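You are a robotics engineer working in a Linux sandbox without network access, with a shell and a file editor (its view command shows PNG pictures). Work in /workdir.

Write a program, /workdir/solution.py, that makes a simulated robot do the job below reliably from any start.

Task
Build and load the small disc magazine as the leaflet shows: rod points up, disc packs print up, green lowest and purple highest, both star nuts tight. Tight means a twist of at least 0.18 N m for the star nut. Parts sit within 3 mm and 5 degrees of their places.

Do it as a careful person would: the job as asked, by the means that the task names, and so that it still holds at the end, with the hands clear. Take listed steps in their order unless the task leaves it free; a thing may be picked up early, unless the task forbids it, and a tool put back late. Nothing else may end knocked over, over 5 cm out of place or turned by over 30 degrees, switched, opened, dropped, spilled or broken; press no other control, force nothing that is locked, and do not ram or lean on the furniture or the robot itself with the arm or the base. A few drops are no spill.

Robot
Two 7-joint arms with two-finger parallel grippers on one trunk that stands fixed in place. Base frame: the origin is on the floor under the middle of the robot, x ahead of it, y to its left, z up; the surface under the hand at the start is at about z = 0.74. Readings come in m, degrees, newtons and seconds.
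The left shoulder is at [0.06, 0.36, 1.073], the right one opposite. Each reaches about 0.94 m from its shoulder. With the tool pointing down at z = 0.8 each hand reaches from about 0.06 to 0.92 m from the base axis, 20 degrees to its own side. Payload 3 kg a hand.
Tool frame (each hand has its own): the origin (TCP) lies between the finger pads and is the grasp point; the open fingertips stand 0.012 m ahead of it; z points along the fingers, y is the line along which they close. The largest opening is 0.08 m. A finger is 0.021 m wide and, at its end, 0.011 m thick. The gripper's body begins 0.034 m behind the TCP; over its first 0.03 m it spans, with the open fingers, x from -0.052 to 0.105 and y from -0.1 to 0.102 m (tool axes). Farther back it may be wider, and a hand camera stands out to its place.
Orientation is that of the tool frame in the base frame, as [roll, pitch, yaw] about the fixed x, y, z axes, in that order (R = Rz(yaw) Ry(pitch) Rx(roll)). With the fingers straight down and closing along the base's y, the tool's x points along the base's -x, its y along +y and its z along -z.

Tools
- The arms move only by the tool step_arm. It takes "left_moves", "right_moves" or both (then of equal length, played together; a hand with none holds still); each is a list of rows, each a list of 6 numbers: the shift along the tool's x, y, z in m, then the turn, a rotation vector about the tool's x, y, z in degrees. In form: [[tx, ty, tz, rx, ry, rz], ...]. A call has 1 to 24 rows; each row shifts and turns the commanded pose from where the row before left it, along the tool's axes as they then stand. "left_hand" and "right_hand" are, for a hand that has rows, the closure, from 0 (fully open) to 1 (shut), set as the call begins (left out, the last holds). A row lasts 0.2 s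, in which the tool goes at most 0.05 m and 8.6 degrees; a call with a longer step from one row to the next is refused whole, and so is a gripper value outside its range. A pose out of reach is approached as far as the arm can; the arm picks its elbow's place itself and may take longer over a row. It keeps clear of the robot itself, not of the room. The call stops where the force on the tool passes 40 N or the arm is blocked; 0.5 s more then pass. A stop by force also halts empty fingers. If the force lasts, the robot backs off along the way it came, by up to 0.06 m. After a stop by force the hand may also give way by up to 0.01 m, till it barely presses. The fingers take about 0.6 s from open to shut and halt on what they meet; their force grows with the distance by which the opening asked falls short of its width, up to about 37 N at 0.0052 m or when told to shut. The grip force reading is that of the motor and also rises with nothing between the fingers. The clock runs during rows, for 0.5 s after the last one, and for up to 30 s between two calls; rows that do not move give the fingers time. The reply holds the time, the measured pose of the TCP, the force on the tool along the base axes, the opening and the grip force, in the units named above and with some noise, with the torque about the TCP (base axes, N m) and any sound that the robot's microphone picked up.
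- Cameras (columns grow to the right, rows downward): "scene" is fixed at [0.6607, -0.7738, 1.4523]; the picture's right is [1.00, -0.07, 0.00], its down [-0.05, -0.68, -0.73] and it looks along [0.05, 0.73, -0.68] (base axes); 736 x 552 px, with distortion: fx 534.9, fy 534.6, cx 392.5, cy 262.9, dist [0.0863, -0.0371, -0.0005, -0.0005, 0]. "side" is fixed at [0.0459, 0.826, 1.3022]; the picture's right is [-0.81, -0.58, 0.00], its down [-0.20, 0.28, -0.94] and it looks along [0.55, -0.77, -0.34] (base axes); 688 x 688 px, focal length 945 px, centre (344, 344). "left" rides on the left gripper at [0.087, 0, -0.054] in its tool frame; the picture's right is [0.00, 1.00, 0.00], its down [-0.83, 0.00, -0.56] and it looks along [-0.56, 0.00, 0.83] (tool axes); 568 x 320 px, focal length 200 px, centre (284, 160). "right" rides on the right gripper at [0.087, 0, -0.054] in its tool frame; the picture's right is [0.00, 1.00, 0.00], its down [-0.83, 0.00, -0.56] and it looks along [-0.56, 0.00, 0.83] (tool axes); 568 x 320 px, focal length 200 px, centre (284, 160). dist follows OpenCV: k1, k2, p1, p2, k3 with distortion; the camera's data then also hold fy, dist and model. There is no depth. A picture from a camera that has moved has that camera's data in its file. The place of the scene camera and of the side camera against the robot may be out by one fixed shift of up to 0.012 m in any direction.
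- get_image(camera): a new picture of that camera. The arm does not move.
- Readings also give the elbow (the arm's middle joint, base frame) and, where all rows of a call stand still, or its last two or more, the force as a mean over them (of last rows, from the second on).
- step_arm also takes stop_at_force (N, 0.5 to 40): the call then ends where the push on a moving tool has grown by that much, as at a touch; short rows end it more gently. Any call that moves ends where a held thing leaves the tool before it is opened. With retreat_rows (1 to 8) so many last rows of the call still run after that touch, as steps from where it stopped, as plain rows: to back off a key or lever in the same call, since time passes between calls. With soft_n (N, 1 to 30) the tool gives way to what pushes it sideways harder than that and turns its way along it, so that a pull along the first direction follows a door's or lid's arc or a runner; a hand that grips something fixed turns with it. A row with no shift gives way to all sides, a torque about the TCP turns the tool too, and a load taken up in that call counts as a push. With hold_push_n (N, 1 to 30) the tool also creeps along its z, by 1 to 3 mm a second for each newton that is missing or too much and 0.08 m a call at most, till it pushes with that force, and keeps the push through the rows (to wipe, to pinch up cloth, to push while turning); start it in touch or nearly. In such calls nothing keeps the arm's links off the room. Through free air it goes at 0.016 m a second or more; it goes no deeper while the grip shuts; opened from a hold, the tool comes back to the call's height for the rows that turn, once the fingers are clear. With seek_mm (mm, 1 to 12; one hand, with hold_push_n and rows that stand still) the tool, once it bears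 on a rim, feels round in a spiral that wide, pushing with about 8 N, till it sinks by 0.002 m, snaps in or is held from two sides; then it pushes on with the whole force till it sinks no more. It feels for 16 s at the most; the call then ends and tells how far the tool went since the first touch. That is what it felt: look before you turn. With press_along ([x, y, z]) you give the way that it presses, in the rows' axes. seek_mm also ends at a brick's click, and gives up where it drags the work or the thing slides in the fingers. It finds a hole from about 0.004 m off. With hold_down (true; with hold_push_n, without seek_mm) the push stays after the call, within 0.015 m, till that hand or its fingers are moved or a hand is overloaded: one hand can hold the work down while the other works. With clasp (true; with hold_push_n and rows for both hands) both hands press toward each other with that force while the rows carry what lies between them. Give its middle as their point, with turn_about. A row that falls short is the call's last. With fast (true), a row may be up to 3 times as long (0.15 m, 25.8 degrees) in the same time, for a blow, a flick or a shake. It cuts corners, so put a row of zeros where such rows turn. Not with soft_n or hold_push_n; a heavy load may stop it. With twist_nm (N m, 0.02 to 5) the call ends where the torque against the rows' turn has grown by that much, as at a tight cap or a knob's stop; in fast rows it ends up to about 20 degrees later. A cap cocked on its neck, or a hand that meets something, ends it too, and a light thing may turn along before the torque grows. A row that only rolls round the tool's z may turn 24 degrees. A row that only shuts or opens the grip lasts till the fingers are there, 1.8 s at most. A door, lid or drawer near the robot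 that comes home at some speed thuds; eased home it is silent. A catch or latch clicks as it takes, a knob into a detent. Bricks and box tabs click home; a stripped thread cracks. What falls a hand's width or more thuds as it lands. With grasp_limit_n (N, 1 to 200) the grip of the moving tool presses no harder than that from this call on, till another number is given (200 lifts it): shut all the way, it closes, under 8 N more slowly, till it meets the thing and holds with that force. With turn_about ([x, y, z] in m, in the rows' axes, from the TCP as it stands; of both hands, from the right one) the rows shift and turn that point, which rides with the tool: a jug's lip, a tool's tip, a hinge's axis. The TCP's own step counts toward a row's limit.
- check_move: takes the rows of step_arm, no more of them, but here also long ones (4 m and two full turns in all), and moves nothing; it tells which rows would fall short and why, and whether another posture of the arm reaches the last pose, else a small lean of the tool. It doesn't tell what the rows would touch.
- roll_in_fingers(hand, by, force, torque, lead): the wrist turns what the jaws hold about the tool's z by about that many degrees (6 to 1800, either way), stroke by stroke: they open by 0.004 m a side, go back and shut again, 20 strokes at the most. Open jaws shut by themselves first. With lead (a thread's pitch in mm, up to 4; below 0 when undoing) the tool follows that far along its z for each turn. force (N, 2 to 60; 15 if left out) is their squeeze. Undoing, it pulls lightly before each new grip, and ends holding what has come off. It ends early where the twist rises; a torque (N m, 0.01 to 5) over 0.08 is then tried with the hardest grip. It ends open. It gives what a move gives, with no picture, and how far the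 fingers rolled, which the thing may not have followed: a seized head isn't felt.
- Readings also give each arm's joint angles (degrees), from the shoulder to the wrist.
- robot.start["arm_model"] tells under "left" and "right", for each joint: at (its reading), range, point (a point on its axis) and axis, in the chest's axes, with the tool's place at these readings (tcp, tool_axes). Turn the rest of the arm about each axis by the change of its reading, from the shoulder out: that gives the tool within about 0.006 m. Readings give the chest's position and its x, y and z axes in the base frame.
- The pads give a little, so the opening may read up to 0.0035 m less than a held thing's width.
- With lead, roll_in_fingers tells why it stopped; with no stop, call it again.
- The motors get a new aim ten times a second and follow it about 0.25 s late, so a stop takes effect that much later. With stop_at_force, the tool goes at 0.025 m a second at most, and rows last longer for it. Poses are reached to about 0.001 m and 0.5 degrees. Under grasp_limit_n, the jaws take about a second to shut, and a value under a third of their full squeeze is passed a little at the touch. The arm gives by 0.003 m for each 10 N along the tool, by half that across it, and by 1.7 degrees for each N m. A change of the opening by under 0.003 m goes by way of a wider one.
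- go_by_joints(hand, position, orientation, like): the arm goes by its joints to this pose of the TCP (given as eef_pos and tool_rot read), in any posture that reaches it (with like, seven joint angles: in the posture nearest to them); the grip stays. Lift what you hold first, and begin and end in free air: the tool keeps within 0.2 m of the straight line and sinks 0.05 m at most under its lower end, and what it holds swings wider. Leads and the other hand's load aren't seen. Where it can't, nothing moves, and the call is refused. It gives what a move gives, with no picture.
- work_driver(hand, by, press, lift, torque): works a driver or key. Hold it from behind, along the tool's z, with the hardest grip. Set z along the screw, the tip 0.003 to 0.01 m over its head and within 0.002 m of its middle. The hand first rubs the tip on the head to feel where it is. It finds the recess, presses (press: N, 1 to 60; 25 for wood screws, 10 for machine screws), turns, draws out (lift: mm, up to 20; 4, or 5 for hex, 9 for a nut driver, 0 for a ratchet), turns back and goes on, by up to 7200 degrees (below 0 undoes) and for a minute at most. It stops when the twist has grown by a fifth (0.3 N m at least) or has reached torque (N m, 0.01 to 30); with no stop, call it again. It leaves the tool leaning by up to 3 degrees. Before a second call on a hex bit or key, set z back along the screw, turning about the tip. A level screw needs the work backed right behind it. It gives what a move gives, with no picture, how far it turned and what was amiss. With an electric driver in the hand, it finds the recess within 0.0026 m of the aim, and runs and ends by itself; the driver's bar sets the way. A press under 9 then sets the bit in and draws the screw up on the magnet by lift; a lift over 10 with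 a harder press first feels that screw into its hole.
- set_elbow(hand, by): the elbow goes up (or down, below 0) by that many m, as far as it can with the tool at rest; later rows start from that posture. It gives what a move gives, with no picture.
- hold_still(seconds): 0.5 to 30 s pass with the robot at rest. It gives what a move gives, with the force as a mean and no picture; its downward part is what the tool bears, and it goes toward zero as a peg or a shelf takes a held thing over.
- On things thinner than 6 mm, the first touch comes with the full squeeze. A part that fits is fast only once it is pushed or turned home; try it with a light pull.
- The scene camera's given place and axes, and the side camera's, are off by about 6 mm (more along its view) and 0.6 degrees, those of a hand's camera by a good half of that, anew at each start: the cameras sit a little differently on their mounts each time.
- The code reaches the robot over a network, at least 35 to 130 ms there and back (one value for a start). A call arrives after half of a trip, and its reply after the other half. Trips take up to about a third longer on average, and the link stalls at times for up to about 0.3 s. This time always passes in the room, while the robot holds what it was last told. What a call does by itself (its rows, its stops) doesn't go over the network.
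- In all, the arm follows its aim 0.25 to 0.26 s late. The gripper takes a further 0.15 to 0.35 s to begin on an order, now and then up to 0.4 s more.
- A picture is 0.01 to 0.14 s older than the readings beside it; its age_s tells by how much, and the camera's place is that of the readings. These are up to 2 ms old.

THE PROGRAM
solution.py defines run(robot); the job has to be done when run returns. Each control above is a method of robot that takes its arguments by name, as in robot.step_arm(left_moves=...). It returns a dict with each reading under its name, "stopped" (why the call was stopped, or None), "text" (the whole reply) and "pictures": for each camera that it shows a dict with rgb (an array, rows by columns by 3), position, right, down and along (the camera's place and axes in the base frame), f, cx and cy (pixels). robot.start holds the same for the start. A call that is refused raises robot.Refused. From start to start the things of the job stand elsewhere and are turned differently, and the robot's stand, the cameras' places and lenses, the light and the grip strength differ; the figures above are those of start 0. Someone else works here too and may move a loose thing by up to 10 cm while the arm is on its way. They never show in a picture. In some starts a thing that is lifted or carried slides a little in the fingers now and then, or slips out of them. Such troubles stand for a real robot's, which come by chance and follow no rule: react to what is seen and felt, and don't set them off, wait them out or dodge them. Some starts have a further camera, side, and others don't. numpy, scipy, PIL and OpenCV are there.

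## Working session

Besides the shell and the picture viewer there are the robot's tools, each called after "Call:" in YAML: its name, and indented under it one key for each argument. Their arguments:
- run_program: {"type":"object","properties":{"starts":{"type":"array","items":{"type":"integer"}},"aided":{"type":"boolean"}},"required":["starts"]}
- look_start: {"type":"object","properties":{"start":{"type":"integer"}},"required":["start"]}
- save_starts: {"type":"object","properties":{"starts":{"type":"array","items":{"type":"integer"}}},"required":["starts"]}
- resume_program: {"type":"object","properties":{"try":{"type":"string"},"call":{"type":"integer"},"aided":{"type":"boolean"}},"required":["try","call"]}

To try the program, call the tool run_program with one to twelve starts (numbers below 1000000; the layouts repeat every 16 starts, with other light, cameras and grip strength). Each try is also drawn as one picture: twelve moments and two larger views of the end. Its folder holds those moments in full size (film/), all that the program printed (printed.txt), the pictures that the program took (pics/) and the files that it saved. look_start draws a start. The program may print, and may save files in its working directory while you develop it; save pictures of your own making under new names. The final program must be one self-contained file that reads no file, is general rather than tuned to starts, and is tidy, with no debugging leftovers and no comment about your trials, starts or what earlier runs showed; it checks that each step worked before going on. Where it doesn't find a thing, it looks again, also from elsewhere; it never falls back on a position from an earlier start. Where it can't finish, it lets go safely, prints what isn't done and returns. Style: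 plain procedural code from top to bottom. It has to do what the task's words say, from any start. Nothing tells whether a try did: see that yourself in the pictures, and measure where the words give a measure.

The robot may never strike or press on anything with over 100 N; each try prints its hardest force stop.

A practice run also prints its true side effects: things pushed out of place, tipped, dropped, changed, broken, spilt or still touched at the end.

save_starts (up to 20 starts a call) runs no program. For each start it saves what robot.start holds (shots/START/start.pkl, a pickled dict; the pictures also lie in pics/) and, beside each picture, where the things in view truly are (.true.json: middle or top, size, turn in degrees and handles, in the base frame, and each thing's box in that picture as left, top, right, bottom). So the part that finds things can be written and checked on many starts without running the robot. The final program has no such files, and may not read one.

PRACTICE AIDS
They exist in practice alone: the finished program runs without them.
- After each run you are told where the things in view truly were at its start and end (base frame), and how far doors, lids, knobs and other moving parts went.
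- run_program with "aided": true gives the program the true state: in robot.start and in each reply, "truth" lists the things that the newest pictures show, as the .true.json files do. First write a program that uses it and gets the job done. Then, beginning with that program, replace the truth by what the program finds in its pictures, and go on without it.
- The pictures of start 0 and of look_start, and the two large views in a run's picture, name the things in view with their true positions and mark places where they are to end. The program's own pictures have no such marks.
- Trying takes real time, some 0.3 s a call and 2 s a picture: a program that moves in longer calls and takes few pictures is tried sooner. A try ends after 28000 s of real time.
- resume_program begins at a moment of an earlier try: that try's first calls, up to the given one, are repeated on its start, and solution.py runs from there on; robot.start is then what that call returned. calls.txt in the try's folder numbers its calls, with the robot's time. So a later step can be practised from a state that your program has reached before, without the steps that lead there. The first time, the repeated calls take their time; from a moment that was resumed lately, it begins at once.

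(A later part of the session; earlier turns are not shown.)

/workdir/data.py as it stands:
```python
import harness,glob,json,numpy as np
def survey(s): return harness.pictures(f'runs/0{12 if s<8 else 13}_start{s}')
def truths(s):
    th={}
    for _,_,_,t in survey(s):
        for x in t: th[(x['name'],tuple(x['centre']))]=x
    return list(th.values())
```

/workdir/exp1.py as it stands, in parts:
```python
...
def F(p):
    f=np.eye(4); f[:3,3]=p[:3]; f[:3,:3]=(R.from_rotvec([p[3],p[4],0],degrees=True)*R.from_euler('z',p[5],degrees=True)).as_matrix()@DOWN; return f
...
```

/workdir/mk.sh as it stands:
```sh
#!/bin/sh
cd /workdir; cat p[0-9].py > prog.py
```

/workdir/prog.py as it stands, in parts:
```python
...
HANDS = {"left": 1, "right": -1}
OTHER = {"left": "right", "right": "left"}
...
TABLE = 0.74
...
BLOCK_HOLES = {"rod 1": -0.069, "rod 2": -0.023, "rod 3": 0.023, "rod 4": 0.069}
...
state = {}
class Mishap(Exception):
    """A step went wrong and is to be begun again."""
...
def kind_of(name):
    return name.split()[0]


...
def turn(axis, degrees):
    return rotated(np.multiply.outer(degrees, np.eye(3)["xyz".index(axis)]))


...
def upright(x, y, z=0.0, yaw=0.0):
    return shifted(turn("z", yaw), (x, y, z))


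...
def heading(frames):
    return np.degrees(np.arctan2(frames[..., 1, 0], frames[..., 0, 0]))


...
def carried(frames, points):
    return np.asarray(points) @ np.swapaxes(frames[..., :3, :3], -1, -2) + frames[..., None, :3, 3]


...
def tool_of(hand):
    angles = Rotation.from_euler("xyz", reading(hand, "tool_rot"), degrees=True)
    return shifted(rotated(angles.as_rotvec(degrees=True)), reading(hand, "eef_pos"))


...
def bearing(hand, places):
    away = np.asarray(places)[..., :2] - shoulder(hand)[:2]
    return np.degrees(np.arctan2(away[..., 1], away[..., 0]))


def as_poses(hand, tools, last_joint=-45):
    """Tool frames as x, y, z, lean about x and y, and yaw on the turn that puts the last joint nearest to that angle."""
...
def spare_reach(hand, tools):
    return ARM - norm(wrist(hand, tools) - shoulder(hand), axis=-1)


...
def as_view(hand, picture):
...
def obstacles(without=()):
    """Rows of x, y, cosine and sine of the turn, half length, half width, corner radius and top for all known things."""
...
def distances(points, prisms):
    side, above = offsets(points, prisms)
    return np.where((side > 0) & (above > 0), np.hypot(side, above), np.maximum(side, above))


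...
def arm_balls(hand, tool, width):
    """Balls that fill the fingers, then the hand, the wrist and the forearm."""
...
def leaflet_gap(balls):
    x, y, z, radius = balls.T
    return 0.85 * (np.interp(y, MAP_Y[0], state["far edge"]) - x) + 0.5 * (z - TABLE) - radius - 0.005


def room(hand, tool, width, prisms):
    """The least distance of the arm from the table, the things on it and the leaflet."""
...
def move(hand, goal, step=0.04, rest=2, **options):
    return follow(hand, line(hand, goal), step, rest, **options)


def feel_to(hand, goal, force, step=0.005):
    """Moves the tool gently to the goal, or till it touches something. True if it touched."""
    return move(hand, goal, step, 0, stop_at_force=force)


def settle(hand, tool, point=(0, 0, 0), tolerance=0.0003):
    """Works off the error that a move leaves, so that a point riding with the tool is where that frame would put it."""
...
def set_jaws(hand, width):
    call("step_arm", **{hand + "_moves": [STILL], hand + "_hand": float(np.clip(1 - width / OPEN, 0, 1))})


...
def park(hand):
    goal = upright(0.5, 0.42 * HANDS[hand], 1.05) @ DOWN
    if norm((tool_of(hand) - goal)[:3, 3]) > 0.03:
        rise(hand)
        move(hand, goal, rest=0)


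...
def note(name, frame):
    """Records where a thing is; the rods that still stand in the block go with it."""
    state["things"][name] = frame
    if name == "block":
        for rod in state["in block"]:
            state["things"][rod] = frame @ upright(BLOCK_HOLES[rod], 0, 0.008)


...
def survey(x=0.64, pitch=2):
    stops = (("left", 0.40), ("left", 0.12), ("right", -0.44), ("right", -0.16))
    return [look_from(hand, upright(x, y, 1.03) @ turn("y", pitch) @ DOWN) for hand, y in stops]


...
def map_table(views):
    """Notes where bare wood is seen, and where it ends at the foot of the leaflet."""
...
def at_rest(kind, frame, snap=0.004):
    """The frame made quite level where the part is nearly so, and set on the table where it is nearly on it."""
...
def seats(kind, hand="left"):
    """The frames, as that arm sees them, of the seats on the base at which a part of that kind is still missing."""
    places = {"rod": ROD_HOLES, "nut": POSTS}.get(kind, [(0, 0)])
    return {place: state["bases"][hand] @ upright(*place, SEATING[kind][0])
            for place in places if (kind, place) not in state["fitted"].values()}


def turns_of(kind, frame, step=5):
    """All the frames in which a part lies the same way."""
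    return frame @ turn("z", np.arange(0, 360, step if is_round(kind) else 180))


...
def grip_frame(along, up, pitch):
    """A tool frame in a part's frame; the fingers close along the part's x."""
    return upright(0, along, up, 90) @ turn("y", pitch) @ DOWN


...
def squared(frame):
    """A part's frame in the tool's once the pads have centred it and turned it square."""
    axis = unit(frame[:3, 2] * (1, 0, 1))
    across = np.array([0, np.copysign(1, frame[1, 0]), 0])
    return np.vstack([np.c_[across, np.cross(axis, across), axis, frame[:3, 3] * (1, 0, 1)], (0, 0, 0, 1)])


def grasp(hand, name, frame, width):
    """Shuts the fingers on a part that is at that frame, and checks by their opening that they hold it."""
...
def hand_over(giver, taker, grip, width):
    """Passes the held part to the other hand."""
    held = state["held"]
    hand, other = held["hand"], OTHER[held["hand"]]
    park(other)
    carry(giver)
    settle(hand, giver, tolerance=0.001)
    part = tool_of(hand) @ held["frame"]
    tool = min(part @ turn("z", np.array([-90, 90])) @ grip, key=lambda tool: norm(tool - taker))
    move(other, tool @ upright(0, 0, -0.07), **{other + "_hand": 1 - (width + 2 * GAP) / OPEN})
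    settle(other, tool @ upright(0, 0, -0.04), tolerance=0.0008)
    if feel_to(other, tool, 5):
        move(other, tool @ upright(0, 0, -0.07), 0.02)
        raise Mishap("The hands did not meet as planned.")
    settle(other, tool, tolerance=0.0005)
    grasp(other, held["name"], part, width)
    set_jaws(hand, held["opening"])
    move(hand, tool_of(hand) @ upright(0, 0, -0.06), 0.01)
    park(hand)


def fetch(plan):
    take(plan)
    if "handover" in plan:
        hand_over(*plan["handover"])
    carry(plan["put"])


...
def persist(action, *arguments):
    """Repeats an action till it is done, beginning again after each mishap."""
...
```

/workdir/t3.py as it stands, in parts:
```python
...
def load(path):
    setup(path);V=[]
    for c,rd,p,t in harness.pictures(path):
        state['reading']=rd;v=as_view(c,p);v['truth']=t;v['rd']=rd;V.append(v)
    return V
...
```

```bash
cd /workdir && python - <<'EOF'
s=open('p6.py').read()
old=s[s.index("    if feel_to(other, tool, 5):\n        move(other"):s.index("def fetch(plan)")]
new='''    try:
        if feel_to(other, tool, 5):
            raise Mishap("The hands did not meet as planned.")
        settle(other, tool, tolerance=0.0005)
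        grasp(other, held["name"], part, width)
        set_jaws(hand, held["opening"])
        other = hand
    finally:
        move(other, tool_of(other) @ upright(0, 0, -0.07), 0.01)
    park(hand)


'''
s=s.replace(old,new)
open('p6.py','w').write(s)
EOF
./mk.sh
cat > t10.py <<'EOF'
import prog
from prog import *
from data import *
import types,time,sys,pickle,os
np.set_printoptions(suppress=True,linewidth=200,precision=3)
NAME={'cylinder':'lift cylinder','plate':'lift plate','green':'fine disc pack','red':'medium disc pack','purple':'coarse disc pack','ring':'ring plate','nut':'star nut','block':'rod block'}
BY=[-.03,.17,.07,-.03,.07,.07,-.03,-.13,-.03,-.13,.02,.02,-.03,-.03,.02,.07]
def world(s):
    f=f'v/world{s}.pkl'
    if not os.path.exists(f):
        st=harness.load(f'runs/0{12 if s<8 else 13}_start{s}')[0][2]; st=dict(st); st.pop('pictures')
        state.update(robot=types.SimpleNamespace(start=st),reading=st,mounts={})
        views=[]
        for c,rd,p,t in survey(s):
            if c in HANDS: state['reading']=rd; views.append(as_view(c,p))
        map_table(views)
        pickle.dump((st,truths(s),state['bare'],state['far edge']),open(f,'wb'))
    st,T,bare,edge=pickle.load(open(f,'rb'))
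    B=upright(.73,BY[s],TABLE)
    state.clear(); state.update({"robot":types.SimpleNamespace(start=st),"reading":st,"mounts":{},"bases":{'left':B,'right':B},"fitted":{},"missing":{},"held":None,"in block":set(BLOCK_HOLES),"shifted":set(),"failed":[],"things":{'base':B},"bare":bare,"far edge":edge})
    n=0
    for t in T:
        k=[k for k,m in NAME.items() if m==t['name']]
        if not k:continue
        k=k[0];F=upright(*t['centre'][:2],TABLE,t['yaw']+(90 if k=='ring' else 0))
        if k=='nut':n+=1;k='nut %d'%n
        note(k,F)
def show(p):
    if p is None:return None
    h=p['hand'];a=as_poses(h,p['take']);b=as_poses(OTHER[h] if 'handover' in p else h,p['put'])
    return '%s:%s e%.1f l%d y%d>l%d y%d%s'%(p['name'],h[0],p['ease'],norm(a[3:5]).round(),a[5],norm(b[3:5]).round(),b[5],' HO' if 'handover' in p else '')
out=[]
def teleport(plan):
    name=plan['name'];F=state['things'][name]
    if 'handover' in plan: G=plan['put']@inv(plan['handover'][2])
    else: G=plan['put']@squared(inv(plan['take'])@F)
    state['in block'].discard(name);return G
def m_shift(plan):
    G=at_rest(kind_of(plan['name']),teleport(plan),np.inf);note(plan['name'],G);out.append('SHIFT '+show(plan)+' to %s'%G[:2,3].round(2))
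def m_install(plan):
    name=plan['name'];kind=kind_of(name);place,seat=next(iter(seats(kind).items()));teleport(plan)
    note(name,seat);state['fitted'][name]=kind,place
    if plan['ease']<1.5 or 'handover' in plan:out.append(show(plan))
prog.shift=m_shift;prog.install=m_install;prog.recover=lambda:None
if __name__=='__main__':
  for s in map(int,sys.argv[1:]) if sys.argv[1:] else range(16):
    world(s);t0=time.time();out.clear()
    try:
        for step in range(12):persist(do_step,step)
    except Stuck as e:out.append('STUCK %s'%e)
    print(s,round(time.time()-t0),'; '.join(out),flush=True)
EOF
OMP_NUM_THREADS=1 python t10.py
```

```text
0 36 SHIFT nut 1:r e3.1 l0 y83>l0 y70 to [ 0.59 -0.13]; SHIFT nut 2:r e1.2 l20 y26>l20 y90 to [0.62 0.22]
1 51 SHIFT plate:l e2.0 l20 y-189>l20 y-90 to [ 0.59 -0.12]; SHIFT ring:r e1.8 l10 y85>l10 y60 to [ 0.78 -0.21]; SHIFT nut 1:l e1.5 l20 y-17>l20 y-90 to [ 0.62 -0.18]; SHIFT nut 2:l e2.9 l0 y3>l0 y-50 to [0.62 0.33]; ring:r e1.4 l30 y59>l30 y90
2 14 
3 11 
4 24 STUCK There is no way to take the plate.
5 16 SHIFT ring:r e2.5 l10 y103>l10 y60 to [ 0.68 -0.16]
6 11 SHIFT ring:r e2.2 l0 y116>l0 y90 to [0.62 0.17]
7 18 
8 21 SHIFT green:l e2.9 l0 y-177>l0 y-50 to [0.66 0.32]; SHIFT nut 1:r e3.0 l0 y66>l0 y49 to [ 0.8  -0.28]; SHIFT nut 2:l e2.2 l30 y-183>l30 y-70 to [0.58 0.15]
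9 57 SHIFT cylinder:l e3.2 l0 y-58>l0 y-90 to [ 0.59 -0.15]; SHIFT nut 1:r e2.7 l20 y-2>l20 y70 to [ 0.6  -0.12]; STUCK There is no way to take the ring.
10 45 STUCK There is no way to take the cylinder.
11 58 SHIFT green:r e3.0 l10 y10>l10 y49 to [ 0.77 -0.3 ]; SHIFT ring:r e1.0 l20 y60>l20 y90 to [0.6  0.21]; STUCK There is no way to take the nut.
12 22 SHIFT nut 2:r e3.0 l10 y24>l10 y70 to [ 0.58 -0.11]
13 14 SHIFT green:r e0.9 l45 y188>l45 y49 to [ 0.62 -0.3 ]; SHIFT nut 1:l e1.4 l30 y-195>l30 y-50 to [0.62 0.31]
14 33 SHIFT red:l e0.9 l10 y-186>l10 y-50 to [0.61 0.29]; SHIFT nut 2:r e3.0 l10 y2>l10 y90 to [0.59 0.19]
15 75 SHIFT cylinder:l e1.0 l40 y-160>l40 y-70 to [0.59 0.09]; SHIFT red:r e1.2 l40 y177>l40 y70 to [ 0.62 -0.11]; SHIFT nut 1:l e0.8 l10 y-200>l10 y-50 to [0.68 0.24]
```

```bash
cd /workdir && cat > t11.py <<'EOF'
from t10 import *
def upto(s):
    world(s)
    try:
        for step in range(12):persist(do_step,step)
    except Stuck as e:print(s,e)
def culprit(hand,tool,width,name):
    balls=arm_balls(hand,tool,width);res=[]
    for n in state['things']:
        if n==name:continue
        d=(distances(balls,obstacles(set(state['things'])-{n}))-balls[:,3]).min(0);res.append((d.min(),n,d.argmin()))
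    g=leaflet_gap(balls);res.append((g.min(),'leaflet',g.argmin()))
    d,n,i=min(res);nb=2*len(FINGER)
    return round(d*1000,1),n,'finger' if i<nb else BODY[i-nb].round(3).tolist() if i<nb+len(BODY) else 'arm%d'%(i-nb-len(BODY))
def best_takes(name,pitches=range(-50,51,5),rolls=(0,-3,3,-6,6,-9,9),n=6):
    kind=kind_of(name);F=state['things'][name];prisms=obstacles([name]);res=[]
    width,tips={"cylinder":(.026,.018),"plate":(.05,.005),"ring":(.058,.0025),"nut":(.03,.006)}.get(kind,(.05,.004))
    for hand in HANDS:
      for pitch in pitches:
        a=np.radians(abs(pitch))
        for roll in rolls:
         for shift in ((-.05,-.04,-.02,0,.02,.04,.05) if kind=='ring' else (-.006,0,.006)):
          tools=turns_of(kind,F)@grip_frame(shift,tips+.012*np.cos(a)+.0105*np.sin(a),pitch)@turn('x',roll)
          poses=as_poses(hand,tools);sp=spare_reach(hand,tools);w=np.abs(HANDS[hand]*(poses[:,5]-bearing(hand,poses))+45)
          for i in np.flatnonzero((sp>0)&(w<145)):
            res.append((room(hand,tools[i],width+.008,prisms),hand,pitch,roll,shift,round(poses[i,5]),round(sp[i]*1000),tools[i]))
    res.sort(key=lambda r:-r[0]);print(name,F[:2,3],'base',state['things']['base'][:2,3],len(res))
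    for roll in (0,3,6,9):
      for r in [r for r in res if abs(r[3])==roll][:2]:print('  ',r[1:7],culprit(r[1],r[7],width+.008,name))
if __name__=='__main__':
  for s,names in ((4,['plate']),(9,['ring']),(10,['cylinder']),(11,['nut 1','nut 2'])):
    upto(s)
    for n in names:
        if n not in state['fitted']:best_takes(n)
EOF
OMP_NUM_THREADS=1 timeout 570 python t11.py
```

```text
4 There is no way to take the plate.
plate [0.805 0.005] base [0.73 0.07] 14003
   ('right', -30, 0, -0.006, 88, 4) (np.float64(-3.6), 'base', 'finger')
   ('left', -10, 0, 0, -32, 2) (np.float64(-5.0), 'base', [0.0, 0.0, -0.112, 0.061])
   ('left', 10, -3, 0, -212, 1) (np.float64(-3.0), 'base', [0.0, 0.054, -0.08, 0.056])
   ('left', -10, 3, 0, -27, 2) (np.float64(-3.2), 'base', [0.0, 0.0, -0.112, 0.061])
   ('left', -10, 6, 0, -28, 1) (np.float64(-0.6), 'base', [0.0, -0.054, -0.08, 0.056])
   ('left', 10, -6, 0, -208, 1) (np.float64(-0.6), 'base', [0.0, 0.054, -0.08, 0.056])
   ('right', 10, 9, -0.006, 179, 1) (np.float64(3.6), 'base', [0.0, 0.0, -0.112, 0.061])
   ('right', 10, 9, -0.006, 174, 2) (np.float64(1.9), 'base', [0.0, 0.0, -0.112, 0.061])
9 There is no way to take the ring.
ring [ 0.858 -0.166] base [ 0.73 -0.13] 288
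   ('right', -25, -3, -0.02, -61, 0) (np.float64(-25.8), 'purple', [0.0, -0.054, -0.08, 0.056])
   ('right', 25, 3, 0.02, 119, 0) (np.float64(-25.8), 'purple', [0.0, 0.054, -0.08, 0.056])
   ('right', 20, 6, -0.02, 119, 1) (np.float64(-0.9), 'rod 1', 'arm3')
   ('right', -20, -6, 0.02, -61, 1) (np.float64(-0.9), 'rod 1', 'arm3')
   ('right', -5, -9, 0.02, -62, 1) (np.float64(9.6), 'base', [0.024, -0.093, -0.041, 0.007])
   ('right', 5, 9, -0.02, 118, 1) (np.float64(9.5), 'base', [-0.024, 0.095, -0.041, 0.007])
10 There is no way to take the cylinder.
cylinder [0.865 0.229] base [0.73 0.02] 9157
   ('left', 10, 0, -0.006, -178, 8) (np.float64(-2.8), 'rod 3', [0.0, 0.0, -0.112, 0.061])
   ('left', -10, 0, 0.006, -3, 8) (np.float64(-3.2), 'rod 4', [0.0, -0.054, -0.08, 0.056])
   ('left', 5, -3, 0, -178, 0) (np.float64(1.0), 'rod 2', [0.0, -0.054, -0.08, 0.056])
   ('left', -5, 3, 0, 2, 0) (np.float64(-0.7), 'rod 3', [0.061, 0.0, -0.077, 0.007])
   ('left', -5, 6, 0, 2, 2) (np.float64(-0.3), 'rod 1', [0.0, 0.054, -0.08, 0.056])
   ('left', 5, -6, 0, -178, 2) (np.float64(-0.3), 'rod 1', [0.0, -0.054, -0.08, 0.056])
   ('left', 5, -9, 0, -183, 1) (np.float64(0.8), 'rod 4', [0.0, 0.054, -0.08, 0.056])
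   ('left', -5, 9, 0, -3, 1) (np.float64(0.8), 'rod 4', [0.0, -0.054, -0.08, 0.056])
11 There is no way to take the nut.
nut 1 [0.807 0.06 ] base [0.73 0.02] 14291
   ('left', 5, 0, -0.006, -174, 0) (np.float64(-14.1), 'ring', [0.0, 0.0, -0.112, 0.061])
   ('left', 5, 0, -0.006, -184, 1) (np.float64(-14.1), 'ring', [0.0, 0.0, -0.112, 0.061])
   ('left', 40, 3, 0.006, 77, 1) (np.float64(-11.8), 'ring', [0.0, 0.054, -0.08, 0.056])
   ('left', 5, -3, -0.006, -184, 4) (np.float64(-13.7), 'ring', [0.0, 0.0, -0.112, 0.061])
   ('left', 45, 6, 0.006, 78, 8) (np.float64(-9.4), 'block', [0.0, 0.054, -0.08, 0.056])
   ('left', 0, -6, -0.006, -154, 1) (np.float64(-10.6), 'ring', [0.0, 0.0, -0.112, 0.061])
   ('left', 0, -9, -0.006, -169, 1) (np.float64(-8.6), 'ring', [0.0, 0.0, -0.112, 0.061])
   ('left', -5, -9, 0, -154, 1) (np.float64(-9.9), 'ring', [0.0, 0.0, -0.112, 0.061])
nut 2 [0.88  0.062] base [0.73 0.02] 2168
   ('left', 30, 0, 0.006, -209, 6) (np.float64(-7.7), 'ring', 'arm2')
   ('left', 30, 0, 0, -209, 0) (np.float64(-8.7), 'ring', 'arm2')
   ('left', 30, -3, 0.006, -210, 5) (np.float64(-2.3), 'ring', 'arm2')
   ('left', 30, -3, 0.006, -205, 6) (np.float64(-7.3), 'ring', 'arm2')
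   ('left', 30, -6, 0.006, -206, 5) (np.float64(-2.3), 'ring', 'arm2')
   ('left', -30, -6, 0, -42, 1) (np.float64(-7.0), 'ring', 'arm2')
   ('left', 30, -9, 0.006, -206, 4) (np.float64(3.2), 'ring', 'arm2')
   ('left', 25, -9, 0.006, -191, 0) (np.float64(0.5), 'ring', 'arm2')
```

```bash
cd /workdir && python - <<'EOF'
from t10 import *
import collections
pts=collections.defaultdict(list);gaps=[]
for s in range(16):
    world(s);th=state['things']
    for n in LOOSE:
        pts[kind_of(n)].append((*th[n][:2,3],heading(th[n]),th['base'][1,3]))
        x,y,hx,hy,r=SHAPES[kind_of(n)][0][:5]
        p=carried(th[n],np.c_[rim(hx,hy,r)[0],np.zeros(len(rim(hx,hy,r)[0]))])
        g=min((distances(p,obstacles(set(th)-{o})).min(),o) for o in th if o!=n and not o.startswith('rod'))
        gaps.append((round(g[0]*1000),n,g[1],s))
    print(s,state['far edge'][::26].round(2))
for k,v in pts.items():
    v=np.array(v);print(k,'x',np.sort(v[:,0]).round(2),'\n  y',np.sort(v[:,1]).round(2),'\n r',np.sort(np.hypot(v[:,0],v[:,1]))[-3:],'sh',np.sort(np.hypot(v[:,0]-.06,np.abs(v[:,1])-.36))[-3:])
print(sorted(gaps)[:40:2])
print(np.array(pts['block']))
EOF
```

```text
0 [1.12 1.12 1.12 1.12 1.12 1.12 1.12 1.01 1.   0.99 0.99 0.99 1.12 1.12 1.12 1.12 1.12 1.12 1.12 1.12]
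1 [1.12 1.12 1.12 0.86 0.86 1.12 1.12 1.12 1.12 1.12 1.12 1.   0.98 0.97 0.97 1.07 1.12 1.12 1.12 1.12]
2 [1.12 1.12 1.12 0.86 1.12 1.12 1.12 1.12 1.12 1.05 1.03 0.92 0.91 0.91 0.91 1.12 1.12 1.12 1.12 1.12]
3 [1.12 1.12 1.12 1.12 1.12 1.12 1.12 1.08 1.   1.   1.   1.   1.   1.   1.12 1.12 1.12 1.12 1.12 1.12]
4 [1.12 1.12 1.12 0.86 1.12 1.12 1.12 1.12 1.06 1.04 1.   1.   1.01 1.12 1.12 1.12 1.12 1.12 1.12 1.12]
5 [1.12 1.12 1.12 0.86 1.12 1.12 1.12 1.12 1.12 1.12 1.12 0.99 0.98 0.97 0.97 1.12 1.12 1.12 1.12 1.12]
6 [1.12 1.12 1.12 1.12 1.12 1.12 1.12 1.05 1.01 0.95 0.95 0.95 0.95 1.12 1.12 1.12 1.12 1.12 1.12 1.12]
7 [1.12 1.12 1.12 1.12 1.12 1.12 1.12 1.12 1.12 0.98 0.96 0.95 0.95 1.12 1.12 1.12 0.86 0.86 1.12 1.12]
8 [1.12 1.12 1.12 1.12 1.12 1.08 1.08 0.95 0.94 0.94 0.94 0.94 1.12 1.12 1.12 1.12 1.12 1.12 1.12 1.12]
9 [1.12 1.12 1.12 1.12 1.12 1.12 1.12 1.01 1.01 1.01 1.01 1.01 1.12 1.12 1.12 1.12 0.86 0.86 1.12 1.12]
10 [1.12 1.12 1.12 1.12 1.12 1.12 1.12 0.99 0.99 0.99 1.   1.   1.   1.01 1.12 1.12 1.12 1.12 1.12 1.12]
11 [1.12 1.12 1.12 1.12 1.12 1.12 1.12 1.12 1.12 1.12 1.01 1.01 1.01 1.02 1.12 1.12 1.12 1.12 1.12 1.12]
12 [1.12 1.12 1.12 1.12 1.12 1.12 1.12 1.   1.   1.   1.   1.01 1.12 1.12 1.12 1.12 1.12 1.12 1.12 1.12]
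13 [1.12 1.12 1.12 1.12 1.12 1.12 1.12 1.01 1.01 1.01 1.   1.   1.   1.12 1.12 1.12 1.12 1.12 1.12 1.12]
14 [1.12 1.12 1.12 1.12 1.12 1.12 1.12 1.12 1.07 1.07 0.99 0.99 0.98 0.86 1.12 1.12 1.12 1.12 1.12 1.12]
15 [1.12 1.12 1.12 0.86 1.12 1.12 1.12 1.12 1.12 1.12 1.12 1.12 1.01 1.   0.99 0.99 1.12 1.12 1.12 1.12]
block x [0.71 0.72 0.74 0.79 0.79 0.8  0.8  0.8  0.81 0.82 0.83 0.83 0.84 0.84 0.85 0.85] 
  y [0.08 0.1  0.16 0.16 0.19 0.2  0.21 0.22 0.22 0.24 0.26 0.29 0.31 0.31 0.31 0.42] 
 r [0.869 0.89  0.904] sh [0.799 0.813 0.814]
ring x [0.64 0.65 0.65 0.66 0.66 0.67 0.73 0.75 0.76 0.77 0.81 0.82 0.83 0.86 0.86 0.89] 
  y [-0.54 -0.41 -0.35 -0.24 -0.22 -0.18 -0.17 -0.16 -0.16 -0.15 -0.14 -0.14 -0.13 -0.11 -0.06 -0.03] 
 r [0.873 0.874 0.893] sh [0.821 0.837 0.863]
green x [0.59 0.59 0.61 0.61 0.63 0.63 0.65 0.66 0.66 0.67 0.68 0.68 0.74 0.77 0.86 0.91] 
  y [-0.33 -0.33 -0.27 -0.27 -0.24 -0.24 -0.2  -0.19 -0.19 -0.15 -0.15 -0.1  -0.1  -0.08 -0.04 -0.04] 
 r [0.808 0.924 0.926] sh [0.724 0.802 0.878]
red x [0.56 0.59 0.6  0.62 0.64 0.65 0.66 0.67 0.7  0.74 0.75 0.79 0.8  0.81 0.84 0.93] 
  y [-0.4  -0.34 -0.33 -0.31 -0.31 -0.26 -0.23 -0.12  0.03  0.1   0.1   0.12  0.12  0.12  0.19  0.21] 
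 r [0.894 0.906 0.959] sh [0.779 0.821 0.882]
purple x [0.6  0.6  0.61 0.62 0.63 0.66 0.69 0.69 0.72 0.73 0.74 0.74 0.82 0.85 0.86 0.89] 
  y [-0.53 -0.46 -0.43 -0.43 -0.42 -0.41 -0.35 -0.31 -0.3  -0.24 -0.23 -0.17 -0.06 -0.01  0.01  0.03] 
 r [0.91  0.967 0.978] sh [0.81  0.819 0.829]
plate x [0.56 0.58 0.59 0.59 0.59 0.6  0.62 0.64 0.66 0.68 0.69 0.72 0.72 0.8  0.83 0.9 ] 
  y [-0.08 -0.04  0.    0.04  0.06  0.07  0.13  0.14  0.18  0.23  0.24  0.28  0.29  0.3   0.32  0.35] 
 r [0.805 0.853 0.949] sh [0.793 0.825 0.841]
cylinder x [0.56 0.57 0.6  0.6  0.64 0.64 0.65 0.65 0.67 0.69 0.76 0.78 0.8  0.84 0.86 0.94] 
  y [-0.18 -0.07 -0.02  0.    0.04  0.07  0.13  0.15  0.15  0.16  0.2   0.23  0.23  0.23  0.29  0.3 ] 
 r [0.851 0.895 0.99 ] sh [0.802 0.816 0.884]
nut x [0.59 0.59 0.6  0.61 0.62 0.62 0.63 0.66 0.68 0.69 0.71 0.72 0.75 0.75 0.77 0.79 0.8  0.8  0.81 0.81 0.81 0.82 0.82 0.85 0.85 0.85 0.87 0.87 0.88 0.89 0.89 0.9 ] 
  y [-0.54 -0.42 -0.41 -0.4  -0.37 -0.35 -0.32 -0.25 -0.24 -0.24 -0.23 -0.17 -0.16 -0.15 -0.14 -0.14 -0.1  -0.06 -0.02 -0.01  0.02  0.04  0.04  0.06  0.06  0.06  0.08  0.09  0.11  0.12  0.15  0.25] 
 r [0.905 0.906 0.983] sh [0.872 0.875 0.881]
[(0, 'green', 'base', 8), (1, 'red', 'base', 4), (2, 'ring', 'base', 5), (4, 'ring', 'base', 6), (5, 'cylinder', 'base', 7), (5, 'nut 2', 'base', 1), (7, 'block', 'base', 11), (11, 'red', 'base', 2), (13, 'nut 1', 'base', 11), (15, 'nut 1', 'base', 15), (17, 'red', 'base', 13), (19, 'ring', 'base', 3), (21, 'green', 'base', 7), (23, 'red', 'base', 11), (24, 'cylinder', 'block', 10), (24, 'ring', 'purple', 12), (26, 'ring', 'base', 9), (28, 'cylinder', 'plate', 14), (28, 'plate', 'cylinder', 14), (28, 'ring', 'base', 8)]
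[[   0.836    0.192  -53.      -0.03 ]
 [   0.787    0.416  -88.       0.17 ]
 [   0.804    0.313  -84.       0.07 ]
 [   0.81     0.215  -64.      -0.03 ]
 [   0.712    0.286  -82.       0.07 ]
 [   0.851    0.306 -120.       0.07 ]
 [   0.847    0.157  -97.      -0.03 ]
 [   0.831    0.1    -97.      -0.13 ]
 [   0.844    0.205  -59.      -0.03 ]
 [   0.742    0.078 -108.      -0.13 ]
 [   0.798    0.242  -91.       0.02 ]
 [   0.793    0.212 -120.       0.02 ]
 [   0.718    0.161  -91.      -0.03 ]
 [   0.829    0.215 -121.      -0.03 ]
 [   0.824    0.265  -77.       0.02 ]
 [   0.802    0.307  -92.       0.07 ]]
```

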